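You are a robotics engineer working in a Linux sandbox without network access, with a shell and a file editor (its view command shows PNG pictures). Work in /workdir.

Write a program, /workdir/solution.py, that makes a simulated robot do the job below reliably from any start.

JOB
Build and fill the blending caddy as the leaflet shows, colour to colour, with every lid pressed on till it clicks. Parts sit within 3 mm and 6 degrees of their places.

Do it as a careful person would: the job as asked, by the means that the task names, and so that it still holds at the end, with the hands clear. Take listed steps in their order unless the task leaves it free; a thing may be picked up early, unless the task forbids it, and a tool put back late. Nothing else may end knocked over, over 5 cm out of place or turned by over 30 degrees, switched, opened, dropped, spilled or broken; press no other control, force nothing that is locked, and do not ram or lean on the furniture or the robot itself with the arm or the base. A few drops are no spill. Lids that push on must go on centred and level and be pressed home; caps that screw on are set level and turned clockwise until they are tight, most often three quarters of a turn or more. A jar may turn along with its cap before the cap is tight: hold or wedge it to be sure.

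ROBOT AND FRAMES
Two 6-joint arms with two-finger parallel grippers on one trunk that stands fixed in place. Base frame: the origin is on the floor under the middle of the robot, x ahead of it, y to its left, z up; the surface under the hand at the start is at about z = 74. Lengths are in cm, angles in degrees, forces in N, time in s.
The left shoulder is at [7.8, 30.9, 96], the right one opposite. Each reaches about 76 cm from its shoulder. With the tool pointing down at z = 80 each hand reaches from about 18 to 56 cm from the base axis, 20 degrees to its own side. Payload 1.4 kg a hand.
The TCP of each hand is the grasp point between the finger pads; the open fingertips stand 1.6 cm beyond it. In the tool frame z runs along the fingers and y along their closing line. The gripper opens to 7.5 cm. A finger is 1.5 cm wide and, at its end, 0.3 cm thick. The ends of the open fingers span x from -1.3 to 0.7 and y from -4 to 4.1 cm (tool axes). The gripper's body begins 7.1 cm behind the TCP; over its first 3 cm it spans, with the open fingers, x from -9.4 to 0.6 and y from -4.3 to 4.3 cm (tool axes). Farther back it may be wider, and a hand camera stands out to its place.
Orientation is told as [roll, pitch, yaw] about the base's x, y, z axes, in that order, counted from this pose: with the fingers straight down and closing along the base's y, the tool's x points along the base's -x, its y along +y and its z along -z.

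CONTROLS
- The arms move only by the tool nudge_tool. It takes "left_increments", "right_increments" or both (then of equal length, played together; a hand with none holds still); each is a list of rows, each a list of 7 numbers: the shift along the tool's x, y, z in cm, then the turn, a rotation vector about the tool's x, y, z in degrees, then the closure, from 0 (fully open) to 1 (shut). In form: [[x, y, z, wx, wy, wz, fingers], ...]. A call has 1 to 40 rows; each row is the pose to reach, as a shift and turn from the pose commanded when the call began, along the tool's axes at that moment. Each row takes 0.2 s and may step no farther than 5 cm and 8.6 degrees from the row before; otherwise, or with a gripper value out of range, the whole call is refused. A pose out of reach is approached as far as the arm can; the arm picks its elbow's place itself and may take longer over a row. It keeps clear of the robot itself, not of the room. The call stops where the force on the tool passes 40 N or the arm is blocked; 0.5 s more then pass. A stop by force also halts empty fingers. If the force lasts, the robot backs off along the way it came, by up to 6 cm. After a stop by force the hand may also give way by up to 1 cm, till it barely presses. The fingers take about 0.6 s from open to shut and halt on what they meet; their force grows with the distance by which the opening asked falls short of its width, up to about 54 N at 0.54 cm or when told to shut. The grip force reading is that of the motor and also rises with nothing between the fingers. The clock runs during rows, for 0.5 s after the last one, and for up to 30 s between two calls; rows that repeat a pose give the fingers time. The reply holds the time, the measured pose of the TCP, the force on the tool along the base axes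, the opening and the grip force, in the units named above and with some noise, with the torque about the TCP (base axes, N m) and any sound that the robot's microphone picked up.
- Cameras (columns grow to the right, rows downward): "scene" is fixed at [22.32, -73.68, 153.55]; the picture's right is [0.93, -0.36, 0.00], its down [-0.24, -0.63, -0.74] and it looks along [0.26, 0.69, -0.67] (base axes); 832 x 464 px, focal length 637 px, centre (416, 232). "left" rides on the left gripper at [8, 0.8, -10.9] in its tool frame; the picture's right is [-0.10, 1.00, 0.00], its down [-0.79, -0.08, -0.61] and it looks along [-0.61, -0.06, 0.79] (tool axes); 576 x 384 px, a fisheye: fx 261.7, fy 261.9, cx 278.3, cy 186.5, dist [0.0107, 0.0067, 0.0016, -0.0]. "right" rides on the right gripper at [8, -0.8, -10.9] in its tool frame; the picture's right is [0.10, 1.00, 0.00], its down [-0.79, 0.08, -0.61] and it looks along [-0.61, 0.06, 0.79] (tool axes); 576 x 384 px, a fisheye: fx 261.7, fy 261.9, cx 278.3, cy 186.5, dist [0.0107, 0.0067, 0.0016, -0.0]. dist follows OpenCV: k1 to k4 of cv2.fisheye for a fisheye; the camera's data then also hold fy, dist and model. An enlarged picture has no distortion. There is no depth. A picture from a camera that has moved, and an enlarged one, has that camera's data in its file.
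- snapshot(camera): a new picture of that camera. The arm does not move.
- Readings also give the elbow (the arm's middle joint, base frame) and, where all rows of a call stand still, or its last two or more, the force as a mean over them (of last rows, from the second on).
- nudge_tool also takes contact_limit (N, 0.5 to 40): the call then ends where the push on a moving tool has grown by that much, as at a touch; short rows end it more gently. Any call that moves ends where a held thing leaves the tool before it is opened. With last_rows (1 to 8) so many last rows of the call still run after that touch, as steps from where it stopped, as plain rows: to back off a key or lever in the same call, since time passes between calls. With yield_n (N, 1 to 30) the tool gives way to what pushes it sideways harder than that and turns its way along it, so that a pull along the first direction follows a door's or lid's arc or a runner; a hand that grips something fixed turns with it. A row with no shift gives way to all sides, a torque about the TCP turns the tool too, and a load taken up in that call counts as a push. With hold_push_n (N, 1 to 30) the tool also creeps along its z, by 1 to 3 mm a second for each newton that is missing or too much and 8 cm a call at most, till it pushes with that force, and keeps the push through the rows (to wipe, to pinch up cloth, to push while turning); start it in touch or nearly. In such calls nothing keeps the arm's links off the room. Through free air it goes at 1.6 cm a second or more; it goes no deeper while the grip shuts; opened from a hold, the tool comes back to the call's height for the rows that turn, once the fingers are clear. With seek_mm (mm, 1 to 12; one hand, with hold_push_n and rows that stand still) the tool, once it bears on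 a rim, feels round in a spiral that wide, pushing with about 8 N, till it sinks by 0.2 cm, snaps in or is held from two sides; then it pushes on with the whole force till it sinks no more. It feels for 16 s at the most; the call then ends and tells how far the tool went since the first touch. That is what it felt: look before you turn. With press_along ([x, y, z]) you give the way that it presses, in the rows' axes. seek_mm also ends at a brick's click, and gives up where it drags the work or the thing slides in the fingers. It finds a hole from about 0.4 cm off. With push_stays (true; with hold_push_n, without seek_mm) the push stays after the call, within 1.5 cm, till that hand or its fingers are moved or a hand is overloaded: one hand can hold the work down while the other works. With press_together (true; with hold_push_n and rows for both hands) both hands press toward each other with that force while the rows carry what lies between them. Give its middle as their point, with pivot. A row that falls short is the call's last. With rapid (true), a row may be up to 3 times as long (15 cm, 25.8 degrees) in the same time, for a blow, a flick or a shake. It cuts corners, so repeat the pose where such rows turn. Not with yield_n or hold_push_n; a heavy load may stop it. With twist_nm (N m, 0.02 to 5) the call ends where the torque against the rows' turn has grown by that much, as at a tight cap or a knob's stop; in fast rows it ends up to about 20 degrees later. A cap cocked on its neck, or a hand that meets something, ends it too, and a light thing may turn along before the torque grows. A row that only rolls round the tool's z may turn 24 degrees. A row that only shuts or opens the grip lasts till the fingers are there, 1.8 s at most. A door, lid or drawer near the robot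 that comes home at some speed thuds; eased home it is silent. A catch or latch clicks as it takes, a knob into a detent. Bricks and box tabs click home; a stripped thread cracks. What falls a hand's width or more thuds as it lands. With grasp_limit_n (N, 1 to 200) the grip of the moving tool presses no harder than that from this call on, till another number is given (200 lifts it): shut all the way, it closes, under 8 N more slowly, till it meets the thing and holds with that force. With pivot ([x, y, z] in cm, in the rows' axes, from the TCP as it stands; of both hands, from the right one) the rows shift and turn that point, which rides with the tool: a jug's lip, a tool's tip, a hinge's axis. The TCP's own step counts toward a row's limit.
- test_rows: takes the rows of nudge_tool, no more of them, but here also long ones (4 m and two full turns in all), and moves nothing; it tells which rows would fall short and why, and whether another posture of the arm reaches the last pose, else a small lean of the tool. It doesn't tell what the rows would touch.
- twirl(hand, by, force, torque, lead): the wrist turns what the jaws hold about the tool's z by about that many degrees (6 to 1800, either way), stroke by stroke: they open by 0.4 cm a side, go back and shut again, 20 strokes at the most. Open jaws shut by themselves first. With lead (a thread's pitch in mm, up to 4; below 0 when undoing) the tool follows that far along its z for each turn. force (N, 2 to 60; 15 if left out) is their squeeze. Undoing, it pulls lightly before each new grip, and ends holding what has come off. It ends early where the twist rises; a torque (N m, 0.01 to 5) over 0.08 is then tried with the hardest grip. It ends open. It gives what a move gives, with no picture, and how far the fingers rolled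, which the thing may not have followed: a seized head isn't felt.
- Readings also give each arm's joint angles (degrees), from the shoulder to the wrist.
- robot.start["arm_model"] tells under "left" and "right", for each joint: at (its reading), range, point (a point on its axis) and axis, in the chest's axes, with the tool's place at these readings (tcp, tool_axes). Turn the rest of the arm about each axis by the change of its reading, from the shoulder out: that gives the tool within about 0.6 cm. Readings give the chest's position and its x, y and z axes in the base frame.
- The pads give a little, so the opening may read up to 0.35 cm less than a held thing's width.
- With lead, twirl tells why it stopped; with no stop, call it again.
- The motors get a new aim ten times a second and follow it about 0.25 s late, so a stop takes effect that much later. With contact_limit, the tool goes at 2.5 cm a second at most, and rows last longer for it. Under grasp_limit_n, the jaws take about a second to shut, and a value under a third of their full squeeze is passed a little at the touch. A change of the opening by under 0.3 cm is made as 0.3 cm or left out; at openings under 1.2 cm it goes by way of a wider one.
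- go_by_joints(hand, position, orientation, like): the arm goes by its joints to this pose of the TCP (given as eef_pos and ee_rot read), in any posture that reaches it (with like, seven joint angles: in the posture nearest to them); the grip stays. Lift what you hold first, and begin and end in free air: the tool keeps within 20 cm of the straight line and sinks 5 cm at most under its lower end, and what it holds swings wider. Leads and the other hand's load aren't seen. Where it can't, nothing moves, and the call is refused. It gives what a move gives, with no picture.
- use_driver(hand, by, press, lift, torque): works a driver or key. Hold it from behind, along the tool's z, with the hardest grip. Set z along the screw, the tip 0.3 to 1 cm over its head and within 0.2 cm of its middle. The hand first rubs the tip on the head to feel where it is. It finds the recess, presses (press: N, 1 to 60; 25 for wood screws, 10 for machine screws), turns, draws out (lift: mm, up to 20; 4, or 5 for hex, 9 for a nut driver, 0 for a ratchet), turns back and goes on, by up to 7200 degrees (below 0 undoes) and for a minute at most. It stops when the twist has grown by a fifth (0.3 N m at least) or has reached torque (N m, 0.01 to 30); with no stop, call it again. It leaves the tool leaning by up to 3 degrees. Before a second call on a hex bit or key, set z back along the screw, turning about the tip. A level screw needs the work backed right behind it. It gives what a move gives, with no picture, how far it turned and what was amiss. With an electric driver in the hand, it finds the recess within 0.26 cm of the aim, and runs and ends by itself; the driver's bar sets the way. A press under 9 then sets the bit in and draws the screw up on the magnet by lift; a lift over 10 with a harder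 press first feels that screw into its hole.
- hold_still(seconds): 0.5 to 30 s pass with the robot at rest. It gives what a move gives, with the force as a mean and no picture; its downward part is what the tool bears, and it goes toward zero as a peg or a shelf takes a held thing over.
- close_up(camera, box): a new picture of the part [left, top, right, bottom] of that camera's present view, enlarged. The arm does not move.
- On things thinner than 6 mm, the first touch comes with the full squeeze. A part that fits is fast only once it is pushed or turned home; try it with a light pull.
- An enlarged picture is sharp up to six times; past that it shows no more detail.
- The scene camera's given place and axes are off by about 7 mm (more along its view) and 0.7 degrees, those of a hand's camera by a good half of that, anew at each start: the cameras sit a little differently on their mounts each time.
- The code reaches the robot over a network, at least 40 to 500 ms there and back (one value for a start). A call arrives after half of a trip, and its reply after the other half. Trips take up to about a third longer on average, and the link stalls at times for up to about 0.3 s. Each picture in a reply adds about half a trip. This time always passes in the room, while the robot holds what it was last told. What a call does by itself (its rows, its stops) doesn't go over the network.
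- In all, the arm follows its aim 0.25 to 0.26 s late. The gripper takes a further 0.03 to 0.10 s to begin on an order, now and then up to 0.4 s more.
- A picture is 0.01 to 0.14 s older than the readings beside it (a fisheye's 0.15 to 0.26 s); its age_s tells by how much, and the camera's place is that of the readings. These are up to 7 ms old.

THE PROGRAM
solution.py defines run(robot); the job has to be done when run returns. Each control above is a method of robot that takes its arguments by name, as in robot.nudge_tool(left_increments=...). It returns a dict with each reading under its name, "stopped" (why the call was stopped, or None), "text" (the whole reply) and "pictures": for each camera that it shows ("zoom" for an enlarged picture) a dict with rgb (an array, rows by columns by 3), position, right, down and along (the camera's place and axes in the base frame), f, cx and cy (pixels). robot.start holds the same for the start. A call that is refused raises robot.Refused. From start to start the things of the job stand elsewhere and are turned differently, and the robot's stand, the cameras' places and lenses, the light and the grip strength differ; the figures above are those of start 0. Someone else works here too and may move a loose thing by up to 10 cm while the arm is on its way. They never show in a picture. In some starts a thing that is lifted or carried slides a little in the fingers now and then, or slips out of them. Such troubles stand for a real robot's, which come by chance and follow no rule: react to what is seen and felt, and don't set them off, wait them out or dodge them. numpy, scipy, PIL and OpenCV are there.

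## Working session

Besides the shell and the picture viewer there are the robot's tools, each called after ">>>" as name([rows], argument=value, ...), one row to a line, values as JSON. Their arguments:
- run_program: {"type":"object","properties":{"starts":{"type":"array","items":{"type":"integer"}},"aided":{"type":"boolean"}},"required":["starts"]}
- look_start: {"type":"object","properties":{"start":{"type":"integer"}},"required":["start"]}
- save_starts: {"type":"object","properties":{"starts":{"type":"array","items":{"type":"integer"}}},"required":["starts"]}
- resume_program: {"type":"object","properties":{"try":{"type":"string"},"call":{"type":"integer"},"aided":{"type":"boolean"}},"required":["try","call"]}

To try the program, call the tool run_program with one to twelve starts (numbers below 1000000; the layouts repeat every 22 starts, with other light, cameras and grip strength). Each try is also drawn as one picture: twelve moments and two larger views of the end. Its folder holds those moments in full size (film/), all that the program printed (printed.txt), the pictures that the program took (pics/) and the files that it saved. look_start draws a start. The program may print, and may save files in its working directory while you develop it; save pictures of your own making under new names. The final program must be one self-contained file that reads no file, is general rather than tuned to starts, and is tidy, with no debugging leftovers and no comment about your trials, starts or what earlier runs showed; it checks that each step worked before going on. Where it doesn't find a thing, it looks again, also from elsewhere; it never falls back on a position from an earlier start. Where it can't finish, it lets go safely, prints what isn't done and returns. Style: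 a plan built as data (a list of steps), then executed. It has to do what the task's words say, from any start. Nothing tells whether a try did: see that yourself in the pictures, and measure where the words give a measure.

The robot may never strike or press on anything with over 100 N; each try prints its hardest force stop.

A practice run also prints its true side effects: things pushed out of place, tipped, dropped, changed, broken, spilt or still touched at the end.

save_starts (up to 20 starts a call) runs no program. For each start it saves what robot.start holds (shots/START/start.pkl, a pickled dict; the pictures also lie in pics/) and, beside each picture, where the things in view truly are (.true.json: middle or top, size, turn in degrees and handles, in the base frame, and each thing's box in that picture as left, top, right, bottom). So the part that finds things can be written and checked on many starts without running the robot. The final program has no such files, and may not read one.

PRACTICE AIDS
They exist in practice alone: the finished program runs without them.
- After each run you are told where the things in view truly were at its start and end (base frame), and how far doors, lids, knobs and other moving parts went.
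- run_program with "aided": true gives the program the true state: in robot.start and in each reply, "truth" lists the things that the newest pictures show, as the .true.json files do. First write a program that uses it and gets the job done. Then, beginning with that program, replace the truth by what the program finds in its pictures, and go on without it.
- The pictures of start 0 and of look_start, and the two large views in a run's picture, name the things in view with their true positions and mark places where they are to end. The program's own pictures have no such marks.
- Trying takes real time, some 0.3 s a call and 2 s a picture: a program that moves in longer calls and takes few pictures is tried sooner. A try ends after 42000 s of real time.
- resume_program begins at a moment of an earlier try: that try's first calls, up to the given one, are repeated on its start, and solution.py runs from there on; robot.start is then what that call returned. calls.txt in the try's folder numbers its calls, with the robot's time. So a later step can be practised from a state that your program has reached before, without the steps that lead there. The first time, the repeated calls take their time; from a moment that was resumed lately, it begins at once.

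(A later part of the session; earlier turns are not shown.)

```bash
cd /workdir; ls; ls src dev runs; wc -l src/*.py; cat dev/mk.sh; cat dev/hook.py; nproc; free -g
```

```text
dev
pics
runs
shots
solution.py
src
start0
dev:
a.txt
a1.py
arm0.py
arm1.py
b.txt
b1.py
b2.py
b3.py
c1.pkl
c1.py
c2.py
c3.py
cal5.pkl
d1.py
d2.py
ed.py
exp1.py
exp2.py
exp3.py
exp4.py
exp5.py
f1.py
f2.py
f3.py
f4.py
f5.py
f6.py
g1.py
g2.py
g3.py
h1.py
hook.py
k1.py
k2.py
k3.py
k4.py
kin.py
lay.py
leaf.py
leaflet.png
lib.py
lint.py
mk.sh
mont.py
mont0.png
mont1.png
mont2.png
mont3.png
p1.py
rect.py
s1.py
s3.py
s4.py
s5.py
t.png
t2.png
tile.py
top.py
v0.py
vs.py

runs:
002_start0
003_start15
004_start8
005_start0
006_start5
007_start5
008_start5
009_start5
010_start5
011_start0
012_start1
012_start10
012_start11
012_start12
012_start13
012_start2
012_start3
012_start4
012_start6
012_start7
012_start8
012_start9
013_start4
014_start4
015_start4
016_start4
017_start1
017_start6
017_start9
018_start1
019_start1
019_start6
019_start9

src:
00_head.py
10_geometry.py
20_shapes.py
30_vision.py
40_chain.py
45_hand.py
50_arm.py
55_parts.py
60_scene.py
70_planner.py
75_hands.py
80_builder.py
90_plan.py
   28 src/00_head.py
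  129 src/10_geometry.py
  140 src/20_shapes.py
  234 src/30_vision.py
   46 src/40_chain.py
   46 src/45_hand.py
  132 src/50_arm.py
  150 src/55_parts.py
  240 src/60_scene.py
  211 src/70_planner.py
  225 src/75_hands.py
  257 src/80_builder.py
   43 src/90_plan.py
 1881 total
#!/bin/bash
# mk.sh [extra python line(s)]
cd /workdir; cat src/*.py dev/hook.py > solution.py; echo "$1" >> solution.py; python -c "
import ast;ast.parse(open('solution.py').read())" && python -m pyflakes solution.py 2>/dev/null | grep -v "redefinition\|imported but"; true

# ================= development hook =================
import pickle, time, os, traceback
np.set_printoptions(precision=2,suppress=True,linewidth=200)
_log=open('log.txt','w'); _print=print
def print(*a,**k):
    k.pop('flush',0); _print(*a,**k,file=_log,flush=True)
    if str(a[0]).startswith(('Trying','Sliding','Not done','Done')): _print(*a)
class D: n=0; fits=[]; truth=None; B=None; t0=time.time(); views=[]; keep=True
def mm(s): return '[%s|%s]'%(' '.join('%.1f'%(10*x) for x in s[:3]),' '.join('%.1f'%deg(x) for x in s[3:]))
_fit=fit
def fit(view,shape,guess,sigma,solids=(),*a,**k):
    f=_fit(view,shape,guess,sigma,solids,*a,**k); view.last=(shape,f,solids); return f
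def _draw(view):
    im=np.clip(255*(np.maximum(view.image,0)/max(0.5,np.percentile(view.image,99)))**0.75,0,255).astype('u1')[:,:,::-1].copy()
    for shape,f,solids in view.shown:
        idx,P,px,*_=visible_edges(view,shape,f.T,solids); hit=dict(zip(f.debug[0],f.debug[4])) if hasattr(f,'debug') else {}
        for i,p in zip(idx,px): cv2.circle(im,(int(p[0]*8),int(p[1]*8)),8,(0,255,0) if hit.get(i,0)>0.5 else (0,0,255),-1,cv2.LINE_AA,3)
    cv2.imwrite('v%03d.jpg'%view.n,im,[1,88])
_enl=Arm.enlarge
def enlarge(self,box):
    rb=self.robot; box_=box
    class R:
        def close_up(s,**k):
            r=rb.close_up(**k); D.truth=r.get('truth'); D.pic=r['pictures']['zoom']; return r
    self.robot=R()
    try: v=_enl(self,box)
    finally: self.robot=rb
    D.n+=1; v.n=D.n; v.shown=[]; v.side=self.side
    if D.keep:
        p=dict(D.pic); p['rgb']=cv2.imencode('.jpg',p['rgb'],[1,97])[1]
        pickle.dump(dict(pic=p,side=self.side,white=self.white,T=v.T,tool=self.T,q=v.q,gap=v.gap,truth=D.truth,state=_state()),open('v%03d.pkl'%D.n,'wb'))
    return v
def _state():
    B=D.B; return dict(base=B.base.local,parts={k:(p.local,getattr(p.carrier,'side',None) or (p.carrier and 'base')) for k,p in B.scene.parts.items()},
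        trays=[(s.vertices,T) for s,T in B.scene.trays],rack=[(s.vertices,T) for s,T in B.scene.rack],arms={a.side:(a.offsets,a.mount,a.root) for a in B.arms})
Arm.enlarge=enlarge
def _see(name):
    old=getattr(Builder,name)
    def new(self,view,*a,**k):
        p=self.base if name=='see_caddy' else a[0]; T0=p.T; view.last=None
        try: return old(self,view,*a,**k)
        finally:
            if view.last and p.local is not None:
                shape,f,solids=view.last
                if name=='see_seated': return_=None
                view.shown.append(view.last); _draw(view); s=between(T0,f.T if name=='see_seated' else p.T)
                if name=='see_held' and p.carrier is not None: R=p.carrier.T[:3,:3]; s=np.r_[R.T@s[:3],R.T@s[3:]]
                print(f'    v{view.n} {name[4:]} {f.share:.2f}/{f.count:.0f} {mm(s)}')
    setattr(Builder,name,new)
for _n in('see_caddy','see_held','see_loose'): _see(_n)
_rec=Scene.recognise
def recognise(self,part,view,*a):
    t=time.process_time(); f=_rec(self,part,view,*a)
    if hasattr(f,'debug'): view.shown.append((part.shape,f,self.blockers([part]))); _draw(view)
    print(f'    v{view.n} recognise {part.name} {f.share:.2f}/{f.count:.0f} at',apply(f.T,part.centre),'tilt %.0f'%deg(tilt_of(f.T)),'cpu %.1f'%(time.process_time()-t),true_abs(part)); return f
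Scene.recognise=recognise
def true_name(part):
    w=part.name.split(); return 'tool rail' if w[0]=='rail' else 'wooden upright' if w[1]=='upright' else w[0]+' '+{'cube':'ink cube','lid':'lid','blender':'mini blender'}[w[1]]
def true_abs(part): return ' '.join(f"TRUE {t['centre']} tilt {t['tilt']}" for t in D.truth or () if t['name']==true_name(part))
def true_rel(part):
    if not D.truth: return ''
    nm=true_name(part)
    b=[t for t in D.truth if t['name']=='caddy base']; c=[t for t in D.truth if t['name']==nm]
    if not b or not c: return ''
    B=flat(*b[0]['centre'][:2],76,rad(b[0]['yaw'])); o=[]
    for t in c: o.append((apply(inv(B),t['centre'])-part.seat[:3,3]-Z*t['size'][2]/2,t))
    d,t=min(o,key=lambda e:norm(e[0])); return f" TRUE {10*d} yaw {(t['yaw']-b[0]['yaw']+45)%90-45:.0f} tilt {t['tilt']}"
_lu=Builder.line_up
def line_up(self,part,seat):
    _lu(self,part,seat); print('   line',mm(between(seat,inv(self.base.T)@part.T)),true_rel(part))
Builder.line_up=line_up
_ss=Builder.see_seated
def see_seated(self,view,part):
    r=_ss(self,view,part); view.shown.append((part.shape,r[0],self.scene.blockers([part]))); _draw(view); print(f'   v{view.n} seated',f'{r[0].share:.2f}/{r[0].count:.0f}',mm(r[1]),true_rel(part)); return r
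Builder.see_seated=see_seated
_lo=Builder.lower
def lower(arm,T,entry,force):
    h=_lo(arm,T,entry,force); print('   lower %.2f of %.2f'%(h,entry),mm(between(T,arm.T)),'F',arm.force.round(1)); return h
Builder.lower=staticmethod(lower)
_play=Arm.play
def play(self,path,**o):
    try: _play(self,path,**o)
    except Trouble as e: print('   !play',e); raise
    finally:
        extra=[l for l in self.reply['text'].split('\n') if l.startswith('heard')]
        if extra: print('   heard',extra,'F',self.force.round(1))
        if D.verbose and D.verbose(): print('      .',len(path),self.T[:3,3],'lead',deg(self.aim-self.q).round(1),'F',self.force.round(1),'gap',self.gap)
Arm.play=play
def _in(*names):
    import sys; f=sys._getframe()
    while f:
        if f.f_code.co_name in names: return True
        f=f.f_back
D.verbose=None
def _step(name):
    old=getattr(Builder,name)
    def new(self,*a,**k):
        D.B=self; print(f'{name} {getattr(a[0],"name","") if a else ""} t={max(x.reply["t"] for x in self.arms):.0f} real={time.time()-D.t0:.0f} cpu={time.process_time():.0f}',flush=True); return old(self,*a,**k)
    setattr(Builder,name,new)
for _n in('drag','pick','insert','press','search','lay_down','review','look_all_over'): _step(_n)
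_bg=Planner.best_grip
def best_grip(self,*a,**k):
    g=_bg(self,*a,**k); print(f'   grip {g.arm.side} pitch {-deg(tilt_of(g.G@pose(DOWN)))*np.sign(g.G[2,0]):.0f} width {g.width} open {g.opening:.1f} cost {g.cost:.1f} at',a[1].T[:3,3],'tilt %.0f'%deg(tilt_of(a[1].T))); return g
Planner.best_grip=best_grip
_init=Builder.__init__
def init(self,robot): D.B=self; _init(self,robot)
Builder.__init__=init
_run=run
def run(robot):
    try: _run(robot)
    except Exception: print('CRASH',traceback.format_exc()); raise
    print('END t=%.0f real=%.0f cpu=%.0f'%(max(a.reply['t'] for a in D.B.arms),time.time()-D.t0,time.process_time()))
2
               total        used        free      shared  buff/cache   available
Mem:               3           0           3           0           0           3
Swap:              0           0           0
```

```bash
cd /workdir; cat src/00_head.py src/10_geometry.py src/20_shapes.py src/30_vision.py
```

```text
"""Builds and fills the blending caddy.

Every part is located by fitting its outline to enlarged hand-camera pictures,
carried to its place, lined up with it by eye and then eased home.
Lengths are in cm, angles in radians unless they pass through rad() or deg().
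"""
import contextlib
import functools
import itertools
import math
from dataclasses import dataclass, field

import cv2
import numpy as np
from scipy.optimize import least_squares
from scipy.spatial import ConvexHull
from scipy.spatial.transform import Rotation

rad, deg, norm = np.radians, np.degrees, np.linalg.norm
X, Y, Z = np.eye(3)
TABLE = 74.0
COLOURS = ("pink", "orange", "yellow", "teal", "purple")


class Trouble(Exception):
    """A step did not go as it should."""


# ---------------------------------------------------------------- geometry

def rot(vector):
    return cv2.Rodrigues(np.asarray(vector, float))[0]


def rotvec(R):
    return Rotation.from_matrix(R).as_rotvec()


def pose(R=None, p=(0, 0, 0)):
    T = np.eye(4)
    T[:3, 3] = p
    if R is not None:
        T[:3, :3] = R
    return T


def shift(p):
    return pose(None, p)


def flat(x, y, z, yaw):
    return pose(rot(Z * yaw), (x, y, z))


def inv(T):
    return pose(T[:3, :3].T, -T[:3, :3].T @ T[:3, 3])


def apply(T, points):
    return np.asarray(points, float) @ T[:3, :3].T + T[:3, 3]


def unit(v):
    return v / np.maximum(norm(v, axis=-1, keepdims=True), 1e-12)


def wrap(angle):
    return (angle + math.pi) % (2 * math.pi) - math.pi


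def yaw_of(T):
    return math.atan2(T[1, 0] - T[0, 1], T[0, 0] + T[1, 1])


def tilt_of(T):
    return math.acos(np.clip(T[2, 2], -1, 1))


def moved(T, step):
    """T shifted by step[:3] and turned about its own origin by step[3:], in outer axes."""
    return pose(rot(step[3:]) @ T[:3, :3], T[:3, 3] + step[:3])


def between(A, B):
    """The step that moved() needs to take A to B."""
    return np.r_[B[:3, 3] - A[:3, 3], rotvec(B[:3, :3] @ A[:3, :3].T)]


def turned(T, turn, about):
    R = rot(turn)
    return pose(R, about - R @ about) @ T


def spread(across, height, tilt, yaw):
    """Standard deviations of a pose, as the columns of a matrix; the two angles are given in degrees."""
    return np.diag([across, across, height, rad(tilt), rad(tilt), rad(yaw)])


def hinged(axes, lever):
    """Unit steps of a pose along three axes and about them, where its origin is this far from their crossing."""
    return np.block([[axes, np.cross(axes.T, lever).T], [np.zeros((3, 3)), axes]])


def raised(T, height):
    return shift(Z * height) @ T


def levelled(T, height):
    return flat(T[0, 3], T[1, 3], height, yaw_of(T))


def hull(points):
    """A convex solid as rows (normal, offset) with normal . x + offset <= 0 inside."""
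    return np.unique(np.round(ConvexHull(points).equations, 6), axis=0)


def corners(size, centre=(0, 0, 0)):
    return np.array(list(itertools.product((-0.5, 0.5), repeat=3))) * size + centre


def skin(vertices, spacing):
    """Points on the edges between the vertices of a small convex body."""
    points = [vertices]
    for a, b in itertools.combinations(vertices, 2):
        points.append(np.linspace(a, b, int(norm(b - a) / spacing) + 2)[1:-1])
    return np.vstack(points)


def placed(solids, T):
    return [np.c_[s[:, :3] @ T[:3, :3].T, s[:, 3] - s[:, :3] @ T[:3, :3].T @ T[:3, 3]] for s in solids]


def outside(points, solid):
    """How far each point lies outside the solid (below zero: inside)."""
    return (solid[:, :3] @ points.T + solid[:, 3:]).max(0)


def clearance(points, solids):
    planes, firsts = np.vstack(solids), np.cumsum([0] + [len(solid) for solid in solids[:-1]])
    return float(np.maximum.reduceat(planes[:, :3] @ points.T + planes[:, 3:], firsts).min())


def hidden(eye, points, solids, grow):
    """Which points lie behind one of the solids, each grown by a margin."""
    rays = points - eye
    end = 1 - max(0.05, 3 * grow) / norm(rays, axis=1)
    result = np.zeros(len(points), bool)
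    for solid in solids:
        slope = rays @ solid[:, :3].T
        slope[np.abs(slope) < 1e-9] = 1e-9
        t = (grow - solid[:, :3] @ eye - solid[:, 3]) / slope
        enter = np.maximum(np.where(slope < 0, t, -1e9).max(1), 0)
        leave = np.where(slope > 0, t, 1e9).min(1)
        result |= (enter < leave) & (enter < end)
    return result


# ---------------------------------------------------------------- shapes

STUFFS = COLOURS + ("wood", "mat", "dark", "light", "any")
CORNER, PAINT, ROUND = range(3)


class Shape:
    """A rigid thing as edge samples to find in pictures and convex solids that hide and block."""

    def __init__(self, spacing=0.2):
        self.spacing = spacing
        self.rows = []
        self.solids = []
        self.vertices = []
        self.tints = []

    def add(self, point, along, a, b, kind, stuff, radius=0.0, weight=1.0):
        """CORNER: faces a and b meet. PAINT: the stuff on face a ends towards b. ROUND: a flank."""
        self.rows.append([*point, *along, *a, *b, kind, STUFFS.index(stuff), radius, weight])

    def line(self, start, end, *rest, **options):
        start, end = np.asarray(start, float), np.asarray(end, float)
        count = max(2, int(norm(end - start) / self.spacing + 0.3))
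        for t in (np.arange(count) + 1) / (count + 1):
            self.add(start + t * (end - start), unit(end - start), *rest, **options)

    def solid(self, points):
        self.solids.append(hull(points))
        self.vertices.append(np.asarray(points, float))

    def sides(self, centre, size):
        """(start, end, outward) of the four sides of a level rectangle."""
        for out, along in ((X, Y), (-X, Y), (Y, X), (-Y, X)):
            half = np.r_[size[:2], 0] / 2
            middle = np.asarray(centre, float) + out * half
            yield middle - along * half, middle + along * half, out

    def patch(self, centre, size, stuff, face=Z, weight=1.0):
        for start, end, out in self.sides(centre, size):
            self.line(start, end, face, out, PAINT, stuff, weight=weight)

    def seam(self, centre, size, stuff, weight=1.0):
        """The line where the walls of a block end on what lies under it."""
        for start, end, out in self.sides(centre, size):
            self.line(start, end, out, -Z, PAINT, stuff, weight=weight)

    def block(self, centre, size, stuff, radius=0.0, foot=True, weight=1.0):
        centre, core = np.asarray(centre, float), np.asarray(size, float) - 2 * radius
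        options = dict(radius=radius, weight=weight)
        for face in (Z, -Z) if foot else (Z,):
            for start, end, out in self.sides(centre + face * core / 2, core):
                self.line(start, end, face, out, CORNER, stuff, **options)
        for a, b in itertools.product((X, -X), (Y, -Y)):
            post = centre + (a + b) * core / 2
            self.line(post - Z * core / 2, post + Z * core / 2, a, b, CORNER, stuff, **options)
        self.solid(corners(core + 1.0 * radius, centre))

    def around(self, centre, radius):
        """(point, tangent, outward) round a level circle."""
        count = 4 * int(1.6 * radius / self.spacing + 1.3)
        for angle in np.arange(count) * 2 * math.pi / count:
            out = np.array([math.cos(angle), math.sin(angle), 0])
            yield centre + radius * out, np.cross(Z, out), out

    def disc(self, centre, radius, stuff, face=Z, sign=1):
        for point, along, out in self.around(np.asarray(centre, float), radius):
            self.add(point, along, face, sign * out, PAINT, stuff)

    def flank(self, low, high, stuff):
        """Both outlines of an upright cone between two (height, radius) pairs."""
        count = max(2, int((high[0] - low[0]) / self.spacing + 0.3))
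        slope = (high[1] - low[1]) / (high[0] - low[0])
        for t in (np.arange(count) + 0.5) / count:
            height, radius = np.add(low, t * np.subtract(high, low))
            for along in (Z, -Z):
                self.add(Z * height, along, Z * slope, Z, ROUND, stuff, radius=radius)

    def drum(self, low, high, radius, stuff, faces):
        for face in faces:
            for point, along, out in self.around(Z * (high if face is Z else low), radius):
                self.add(point, along, face, out, CORNER, stuff)
        self.flank((low, radius), (high, radius), stuff)
        self.column(low, high, radius)

    def column(self, low, high, radius):
        ring = [rot(Z * k * math.pi / 8) @ X * radius for k in range(16)]
        self.solid([p + Z * height for p in ring for height in (low, high)])

    def done(self, stuff=None):
        """The stuff, if any, is that of the first solid, by which the thing is searched for."""
        self.tints += [(stuff, self.vertices[0])] if stuff else []
        self.rows = np.array(self.rows).reshape(-1, 16)
        self.points = np.vstack([skin(v, max(1.0, np.ptp(v) / 15)) if len(v) == 8 else v for v in self.vertices]
                                or [self.rows[:, :3]])
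        return self

    def outline(self, eye):
        """The edges as seen from eye: point, tangent, outward, stuff, weight, crease, facing."""
        P, D, A, B = (self.rows[:, k:k + 3] for k in (0, 3, 6, 9))
        kind, stuff, radius, weight = self.rows[:, 12:].T
        sight = unit(eye - P)
        a, b = (A * sight).sum(1), (B * sight).sum(1)
        side = unit(np.cross(D, sight))
        corner, paint, curved = kind == CORNER, kind == PAINT, kind == ROUND
        crease = corner & (a > 0) & (b > 0)
        side *= np.where(corner & ((side * (A + B)).sum(1) < 0), -1, 1)[:, None]
        out = np.where(paint[:, None], B, side)
        bulge = np.where(crease[:, None], unit(A + B), side)
        # The outline of a cone lies a little round its flank when it is seen aslant.
        lean = np.where(curved, np.clip(a / np.maximum(np.sqrt(1 - np.minimum(b * b, 1)), 1e-3), -2, 2), 0)
        toward = unit(sight - b[:, None] * B)
        bulge = bulge * np.sqrt(np.maximum(1 - lean ** 2, 0))[:, None] + toward * lean[:, None]
        D = np.where(curved[:, None], unit(Z + A[:, 2:] * bulge), D)
        facing = np.select([paint, curved], [a > 0.15, np.abs(lean) < 0.8], np.maximum(a, b) > 0)
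        facing &= ~(crease & ((np.minimum(a, b) < 0.2) | (radius > 0)))
        weight = weight * np.where(crease, 0.3, 1)
        return P + radius[:, None] * bulge, D, out, stuff.astype(int), weight, crease, facing


def joined(pairs):
    """One shape made of several, each given with its pose."""
    whole = Shape()
    whole.rows = np.vstack([np.c_[apply(T, shape.rows[:, :3]), (shape.rows[:, 3:12].reshape(-1, 3) @ T[:3, :3].T)
                                  .reshape(-1, 9), shape.rows[:, 12:]] for shape, T in pairs])
    whole.points = np.vstack([apply(T, shape.points) for shape, T in pairs])
    whole.solids = [solid for shape, T in pairs for solid in placed(shape.solids, T)]
    return whole


def box(size, centre=(0, 0, 0)):
    shape = Shape()
    shape.solid(corners(size, centre))
    return shape.done()


def room(fixed, moving, T):
    """The clearance between one shape and another that is at the pose T."""
    return min(clearance(apply(T, moving.points), fixed.solids), clearance(apply(inv(T), fixed.points), moving.solids))


# ---------------------------------------------------------------- pictures

# Hue in degrees, its tolerance, and the range of saturation of each coloured stuff.
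TINTS = {"pink": (334, 16, 0.36, 1.1), "orange": (24, 9, 0.68, 1.1), "yellow": (49, 9, 0.66, 1.1),
         "teal": (184, 12, 0.40, 1.1), "purple": (268, 20, 0.36, 1.1), "wood": (33, 11, 0.28, 0.74),
         "mat": (158, 16, 0.10, 0.46)}


def likeness(hsv, stuff, pale=1.0):
    """From 0 to 1: how much these colours look like the stuff, paled by glare or not."""
    hue, tolerance, least, most = TINTS[stuff]
    least = least * np.minimum(pale, np.clip(1.8 - 1.6 * hsv[..., 2], 0.65, 1))
    off = np.abs((hsv[..., 0] - hue + 180) % 360 - 180)
    return (np.clip(2 - off / tolerance, 0, 1) * np.clip((hsv[..., 1] - least) / 0.1 + 0.7, 0, 1)
            * np.clip((most - hsv[..., 1]) / 0.1 + 0.7, 0, 1) * np.clip(hsv[..., 2] / 0.04 - 1, 0, 1))


def camera_pose(picture):
    u, _, v = np.linalg.svd(np.array([picture["right"], picture["down"], picture["along"]], float).T)
    return pose(u @ v, picture["position"])


def white_of(rgb):
    """The colour of the bare table in a picture that shows much of it."""
    pixels = cv2.blur(rgb.astype(np.float32) / 255, (5, 5))[::4, ::4].reshape(-1, 3)
    white = np.ones(3)
    for limit in (0.3, 0.12, 0.08):
        even = pixels / white
        plain = pixels[np.ptp(even, axis=1) < limit * even.max(1)]
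        if len(plain) < 50:
            break
        light = plain.mean(1)
        white = np.median(plain[light >= np.percentile(light, 65)], axis=0)
    return white


class View:
    """An undistorted picture, with the pose of its camera and the solids that ride with the camera."""

    def __init__(self, picture, white):
        self.T, self.eye, self.covers = camera_pose(picture), np.array(picture["position"]), []
        self.f, self.centre = picture["f"], np.array([picture["cx"], picture["cy"]]) - 0.5
        image = picture["rgb"].astype(np.float32) * (0.7 / 255 / white).astype(np.float32)
        self.image = cv2.GaussianBlur(image, (0, 0), 0.8)
        self.size, self.masks = np.array(image.shape[1::-1]), {}

    def project(self, points):
        p = (np.asarray(points, float) - self.eye) @ self.T[:3, :3]
        return p[..., :2] / np.maximum(p[..., 2:], 1e-2) * self.f + self.centre

    def sample(self, pixels):
        pixels = np.clip(pixels, -9, 9999).astype(np.float32)
        return cv2.remap(self.image, pixels[..., 0], pixels[..., 1], cv2.INTER_LINEAR,
                         borderMode=cv2.BORDER_REPLICATE)

    def colours(self, points):
        """Hue, saturation and value at a grid of points."""
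        return cv2.cvtColor(self.sample(self.project(points)), cv2.COLOR_RGB2HSV)

    def shows(self, points, solids=(), margin=4):
        """Which points are in the picture and not behind the hand or one of the solids."""
        points = np.atleast_2d(points)
        pixels = self.project(points)
        seen = ((pixels > margin) & (pixels < self.size - margin)).all(1)
        index = np.flatnonzero(seen)
        seen[index] = ~hidden(self.eye, points[index], [*self.covers, *solids], 0.04)
        return seen

    def mask(self, stuff):
        """For each pixel, how much it looks like the stuff."""
        if stuff not in self.masks:
            hsv = cv2.cvtColor(cv2.GaussianBlur(self.image, (0, 0), 0.8), cv2.COLOR_RGB2HSV)
            self.masks[stuff] = np.pad(likeness(hsv, stuff)[1:-1, 1:-1], 1).astype(np.float32)
        return self.masks[stuff]

    def lookup(self, mask, points):
        u, v = np.moveaxis(np.clip(self.project(points) + 0.5, 0, self.size - 1).astype(int), -1, 0)
        return mask[v, u]


@dataclass
class Fit:
    """A fitted pose, the share of its visible edges that were found, and their number."""
    T: np.ndarray
    share: float = 0.0
    count: float = 0.0
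    information: np.ndarray = field(default_factory=lambda: np.zeros((6, 6)))

    def good(self, share=0.6, count=25):
        return self.share >= share and self.count >= count


def merit(found):
    """A fit's share, made smaller where it rests on few edges."""
    return found.share * found.count / (found.count + 25 * found.share + 1e-9)


def edge_table(view, pixels, normals, stuffs, creases, reach, glare):
    """Along each normal: where the edges are and how much each looks like the one expected.

    An edge between the wrong colours keeps the share of its strength that is put down to glare.
    """
    steps = np.arange(-reach - 3, reach + 4)
    line = pixels[:, None] + steps[None, :, None] * normals[:, None]
    across = normals[:, None, ::-1] * (2, -2)
    profile = (view.sample(line - across) + view.sample(line) + view.sample(line + across)) / 3
    slope = norm(profile[:, 4:-2] - profile[:, 2:-4], axis=2)
    before = norm(profile[:, 3:-3] - profile[:, 1:-5], axis=2)
    after = norm(profile[:, 5:-1] - profile[:, 3:-3], axis=2)
    peak = (slope > before) & (slope >= after)
    place = steps[3:-3] + np.where(peak, 0.5 * (before - after) / np.minimum(before - 2 * slope + after, -1e-9), 0)
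    strength = np.clip((slope / (profile[:, 3:-3].mean(2) + 0.15) - 0.035) / 0.12, 0, 1) * peak
    hsv, match = cv2.cvtColor(cv2.blur(profile, (3, 1)), cv2.COLOR_RGB2HSV), np.ones_like(strength)
    for index in np.unique(stuffs):
        rows, stuff = stuffs == index, STUFFS[index]
        inner, outer = hsv[rows, :-6], hsv[rows, 6:]
        if stuff in TINTS:
            inner, outer = likeness(inner, stuff, 0.6), likeness(outer, stuff, 0.6)
            match[rows] = np.where(creases[rows, None], inner * outer, inner * (1 - 0.5 * outer))
        elif stuff == "dark":
            match[rows] = inner[..., 2] < outer[..., 2]
        elif stuff == "light":
            match[rows] = inner[..., 1] < outer[..., 1] - 0.12
    return place, strength * np.maximum(match, glare)


def visible_edges(view, shape, T, solids):
    eye = apply(inv(T), view.eye)
    P, D, out, stuffs, weights, creases, seen = shape.outline(eye)
    index = np.flatnonzero(seen)
    index = index[~hidden(eye, P[index], shape.solids, -0.01)]
    index = index[view.shows(apply(T, P[index]), solids)]
    points = apply(T, P[index])
    pixels = view.project(points)
    tangents = unit(view.project(points + 0.01 * D[index] @ T[:3, :3].T) - pixels)
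    normals = tangents[:, ::-1] * (1, -1)
    outward = view.project(points + 0.01 * out[index] @ T[:3, :3].T) - pixels
    normals *= np.where((normals * outward).sum(1) < 0, -1, 1)[:, None]
    return index, points, pixels, normals, stuffs[index], weights[index], creases[index]


def edge_jacobian(view, points, normals, origin):
    """How far each edge moves along its normal, in pixels, per step of the pose."""
    p = (points - view.eye) @ view.T[:3, :3]
    g = np.c_[normals, -(normals * p[:, :2]).sum(1) / p[:, 2]] * view.f / p[:, 2:] @ view.T[:3, :3].T
    return np.c_[g, np.cross(points - origin, g)]


def best_step(J, weights, strength, centre, size, blur):
    """The step, in standard deviations, that puts most edges on edges, by a narrowing random search."""
    reach = strength.shape[1] // 2
    table = np.zeros_like(strength, np.float32)
    for offset in range(-int(2 * blur), int(2 * blur) + 1):
        np.maximum(table, np.roll(strength, offset, 1) * math.exp(-0.5 * (offset / blur) ** 2), out=table)
    table[:, [0, -1]] = 0
    table *= weights[:, None]
    rows, random = np.arange(len(J)), np.random.default_rng(len(J))
    steps = random.normal(size=(1500, 6)) * np.linspace(0, 1.2 * size, 1500)[:, None]
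    for _ in range(5):
        score = table[rows, np.clip(np.rint(steps @ J.T).astype(int) + reach, 0, 2 * reach)].sum(1)
        score = score / weights.sum() - 0.003 * (((steps - centre) / size) ** 2).sum(1)
        best = steps[np.argsort(-score)[:24]]
        parents = best[np.minimum(random.integers(24, size=300), random.integers(24, size=300))]
        mixed = best[random.integers(24, size=300)] - best[random.integers(24, size=300)]
        steps = np.vstack([best, parents + 0.5 * mixed + 0.06 * size * random.normal(size=(300, 6))])
    return best[0]


def fit(view, shape, guess, sigma, solids=(), search=True, glare=0.0):
    """The pose near the guess at which the shape's edges lie on those of the picture."""
    T, result = guess, Fit(guess)
    for stage in range(0 if search else 2, 5):
        index, points, pixels, normals, stuffs, weights, creases = visible_edges(view, shape, T, solids)
        if len(index) < 10:
            return Fit(guess)
        plain = edge_jacobian(view, points, normals, T[:3, 3])
        J, centre = plain @ sigma, np.linalg.solve(sigma, between(T, guess))
        wander = np.median(norm(J, axis=1))
        reach = int(np.clip(wander * (3, 1.2, 0, 0, 0)[stage], (8, 8, 7, 4, 4)[stage], 90))
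        place, strength = edge_table(view, pixels, normals, stuffs, creases, reach, glare)
        step, rows = np.zeros(6), np.arange(len(J))
        scale = (np.clip(wander / 5, 1.5, 5), np.clip(wander / 10, 1.2, 3), 1.5, 0.8, 0.6)[stage]
        if stage < 2:
            few = slice(None, None, 1 + len(J) // 220)
            step = best_step(J[few], weights[few], strength[few], centre, (1, 0.4)[stage], scale)
        for _ in range(5):
            miss = place - (J @ step)[:, None]
            pick = (strength * np.exp(-miss ** 2 / (8 * scale ** 2))).argmax(1)
            miss, found = miss[rows, pick], strength[rows, pick]
            trust = weights * found / (1 + (miss / scale) ** 2) ** 2 / (2 * scale) ** 2
            step = step + np.linalg.solve((J.T * trust) @ J + np.eye(6), J.T @ (trust * miss) + centre - step)
        T = moved(T, sigma @ step)
        near = np.clip(0.045 * view.f / norm(points - view.eye, axis=1), 1.3, 3.5)
        hits = weights * np.minimum(2.5 * found, 1) * (np.abs(miss) < near)
        result = Fit(T, hits.sum() / weights.sum(), hits.sum(), (plain.T * trust) @ plain)
        result.debug = (index, pixels + normals * place[rows, pick][:, None], normals, trust, hits / weights)
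    return result


def marks_of(shape, rest):
    """For each tint of a resting shape: points that should show it, and points beside it that should not."""
    random, marks = np.random.default_rng(0), []
    for stuff, vertices in shape.tints:
        vertices = apply(rest, vertices)
        points = random.uniform(vertices.min(0) - (1, 1, 0), vertices.max(0) + (1, 1, 0), (1500, 3))
        rim = cv2.convexHull(vertices[:, :2].astype(np.float32))
        away = np.array([-cv2.pointPolygonTest(rim, (x, y), True) for x, y, _ in points])
        count = 40 // len(shape.tints)
        inner = points[(away < -0.1) & (outside(points, hull(vertices)) < 0)]
        marks.append((stuff, inner[:count], points[(away > 0.3) & (away < 0.9)][:count]))
    return marks


def candidates(view, shape, rest, spots, count, solids=()):
    """The likeliest poses of a shape that lies as in rest, turned any way, on one of the spots."""
    marks = marks_of(shape, rest)
    anchor = marks[0][1].mean(0)
    cells = np.c_[spots[:, :2], np.full(len(spots), anchor[2])]
    cells = cells[view.lookup(cv2.dilate(view.mask(marks[0][0]), np.ones((5, 5))), cells) > 0.6]
    cells = cells[view.shows(cells, solids)]
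    yaws = rad(np.arange(0, 360, 5) if np.ptp(shape.points[:, 0]) > 10 else np.arange(0, 180, 15))
    scores = np.zeros((len(cells), len(yaws)))
    for (k, yaw), (stuff, inner, outer) in itertools.product(enumerate(yaws), marks):
        for points, sign in ((inner, 1), (outer, -1)):
            shown = view.lookup(view.mask(stuff), cells[:, None] + (points - anchor) @ rot(Z * yaw).T)
            scores[:, k] += sign * shown.mean(1) / len(marks)
    found = []
    while len(found) < count and scores.size and scores.max() > 0.2:
        cell, k = np.unravel_index(scores.argmax(), scores.shape)
        found.append(pose(rot(Z * yaws[k]), cells[cell]) @ shift(-anchor) @ rest)
        scores[norm(cells - cells[cell], axis=1) < 2.2] = 0
    return found
```

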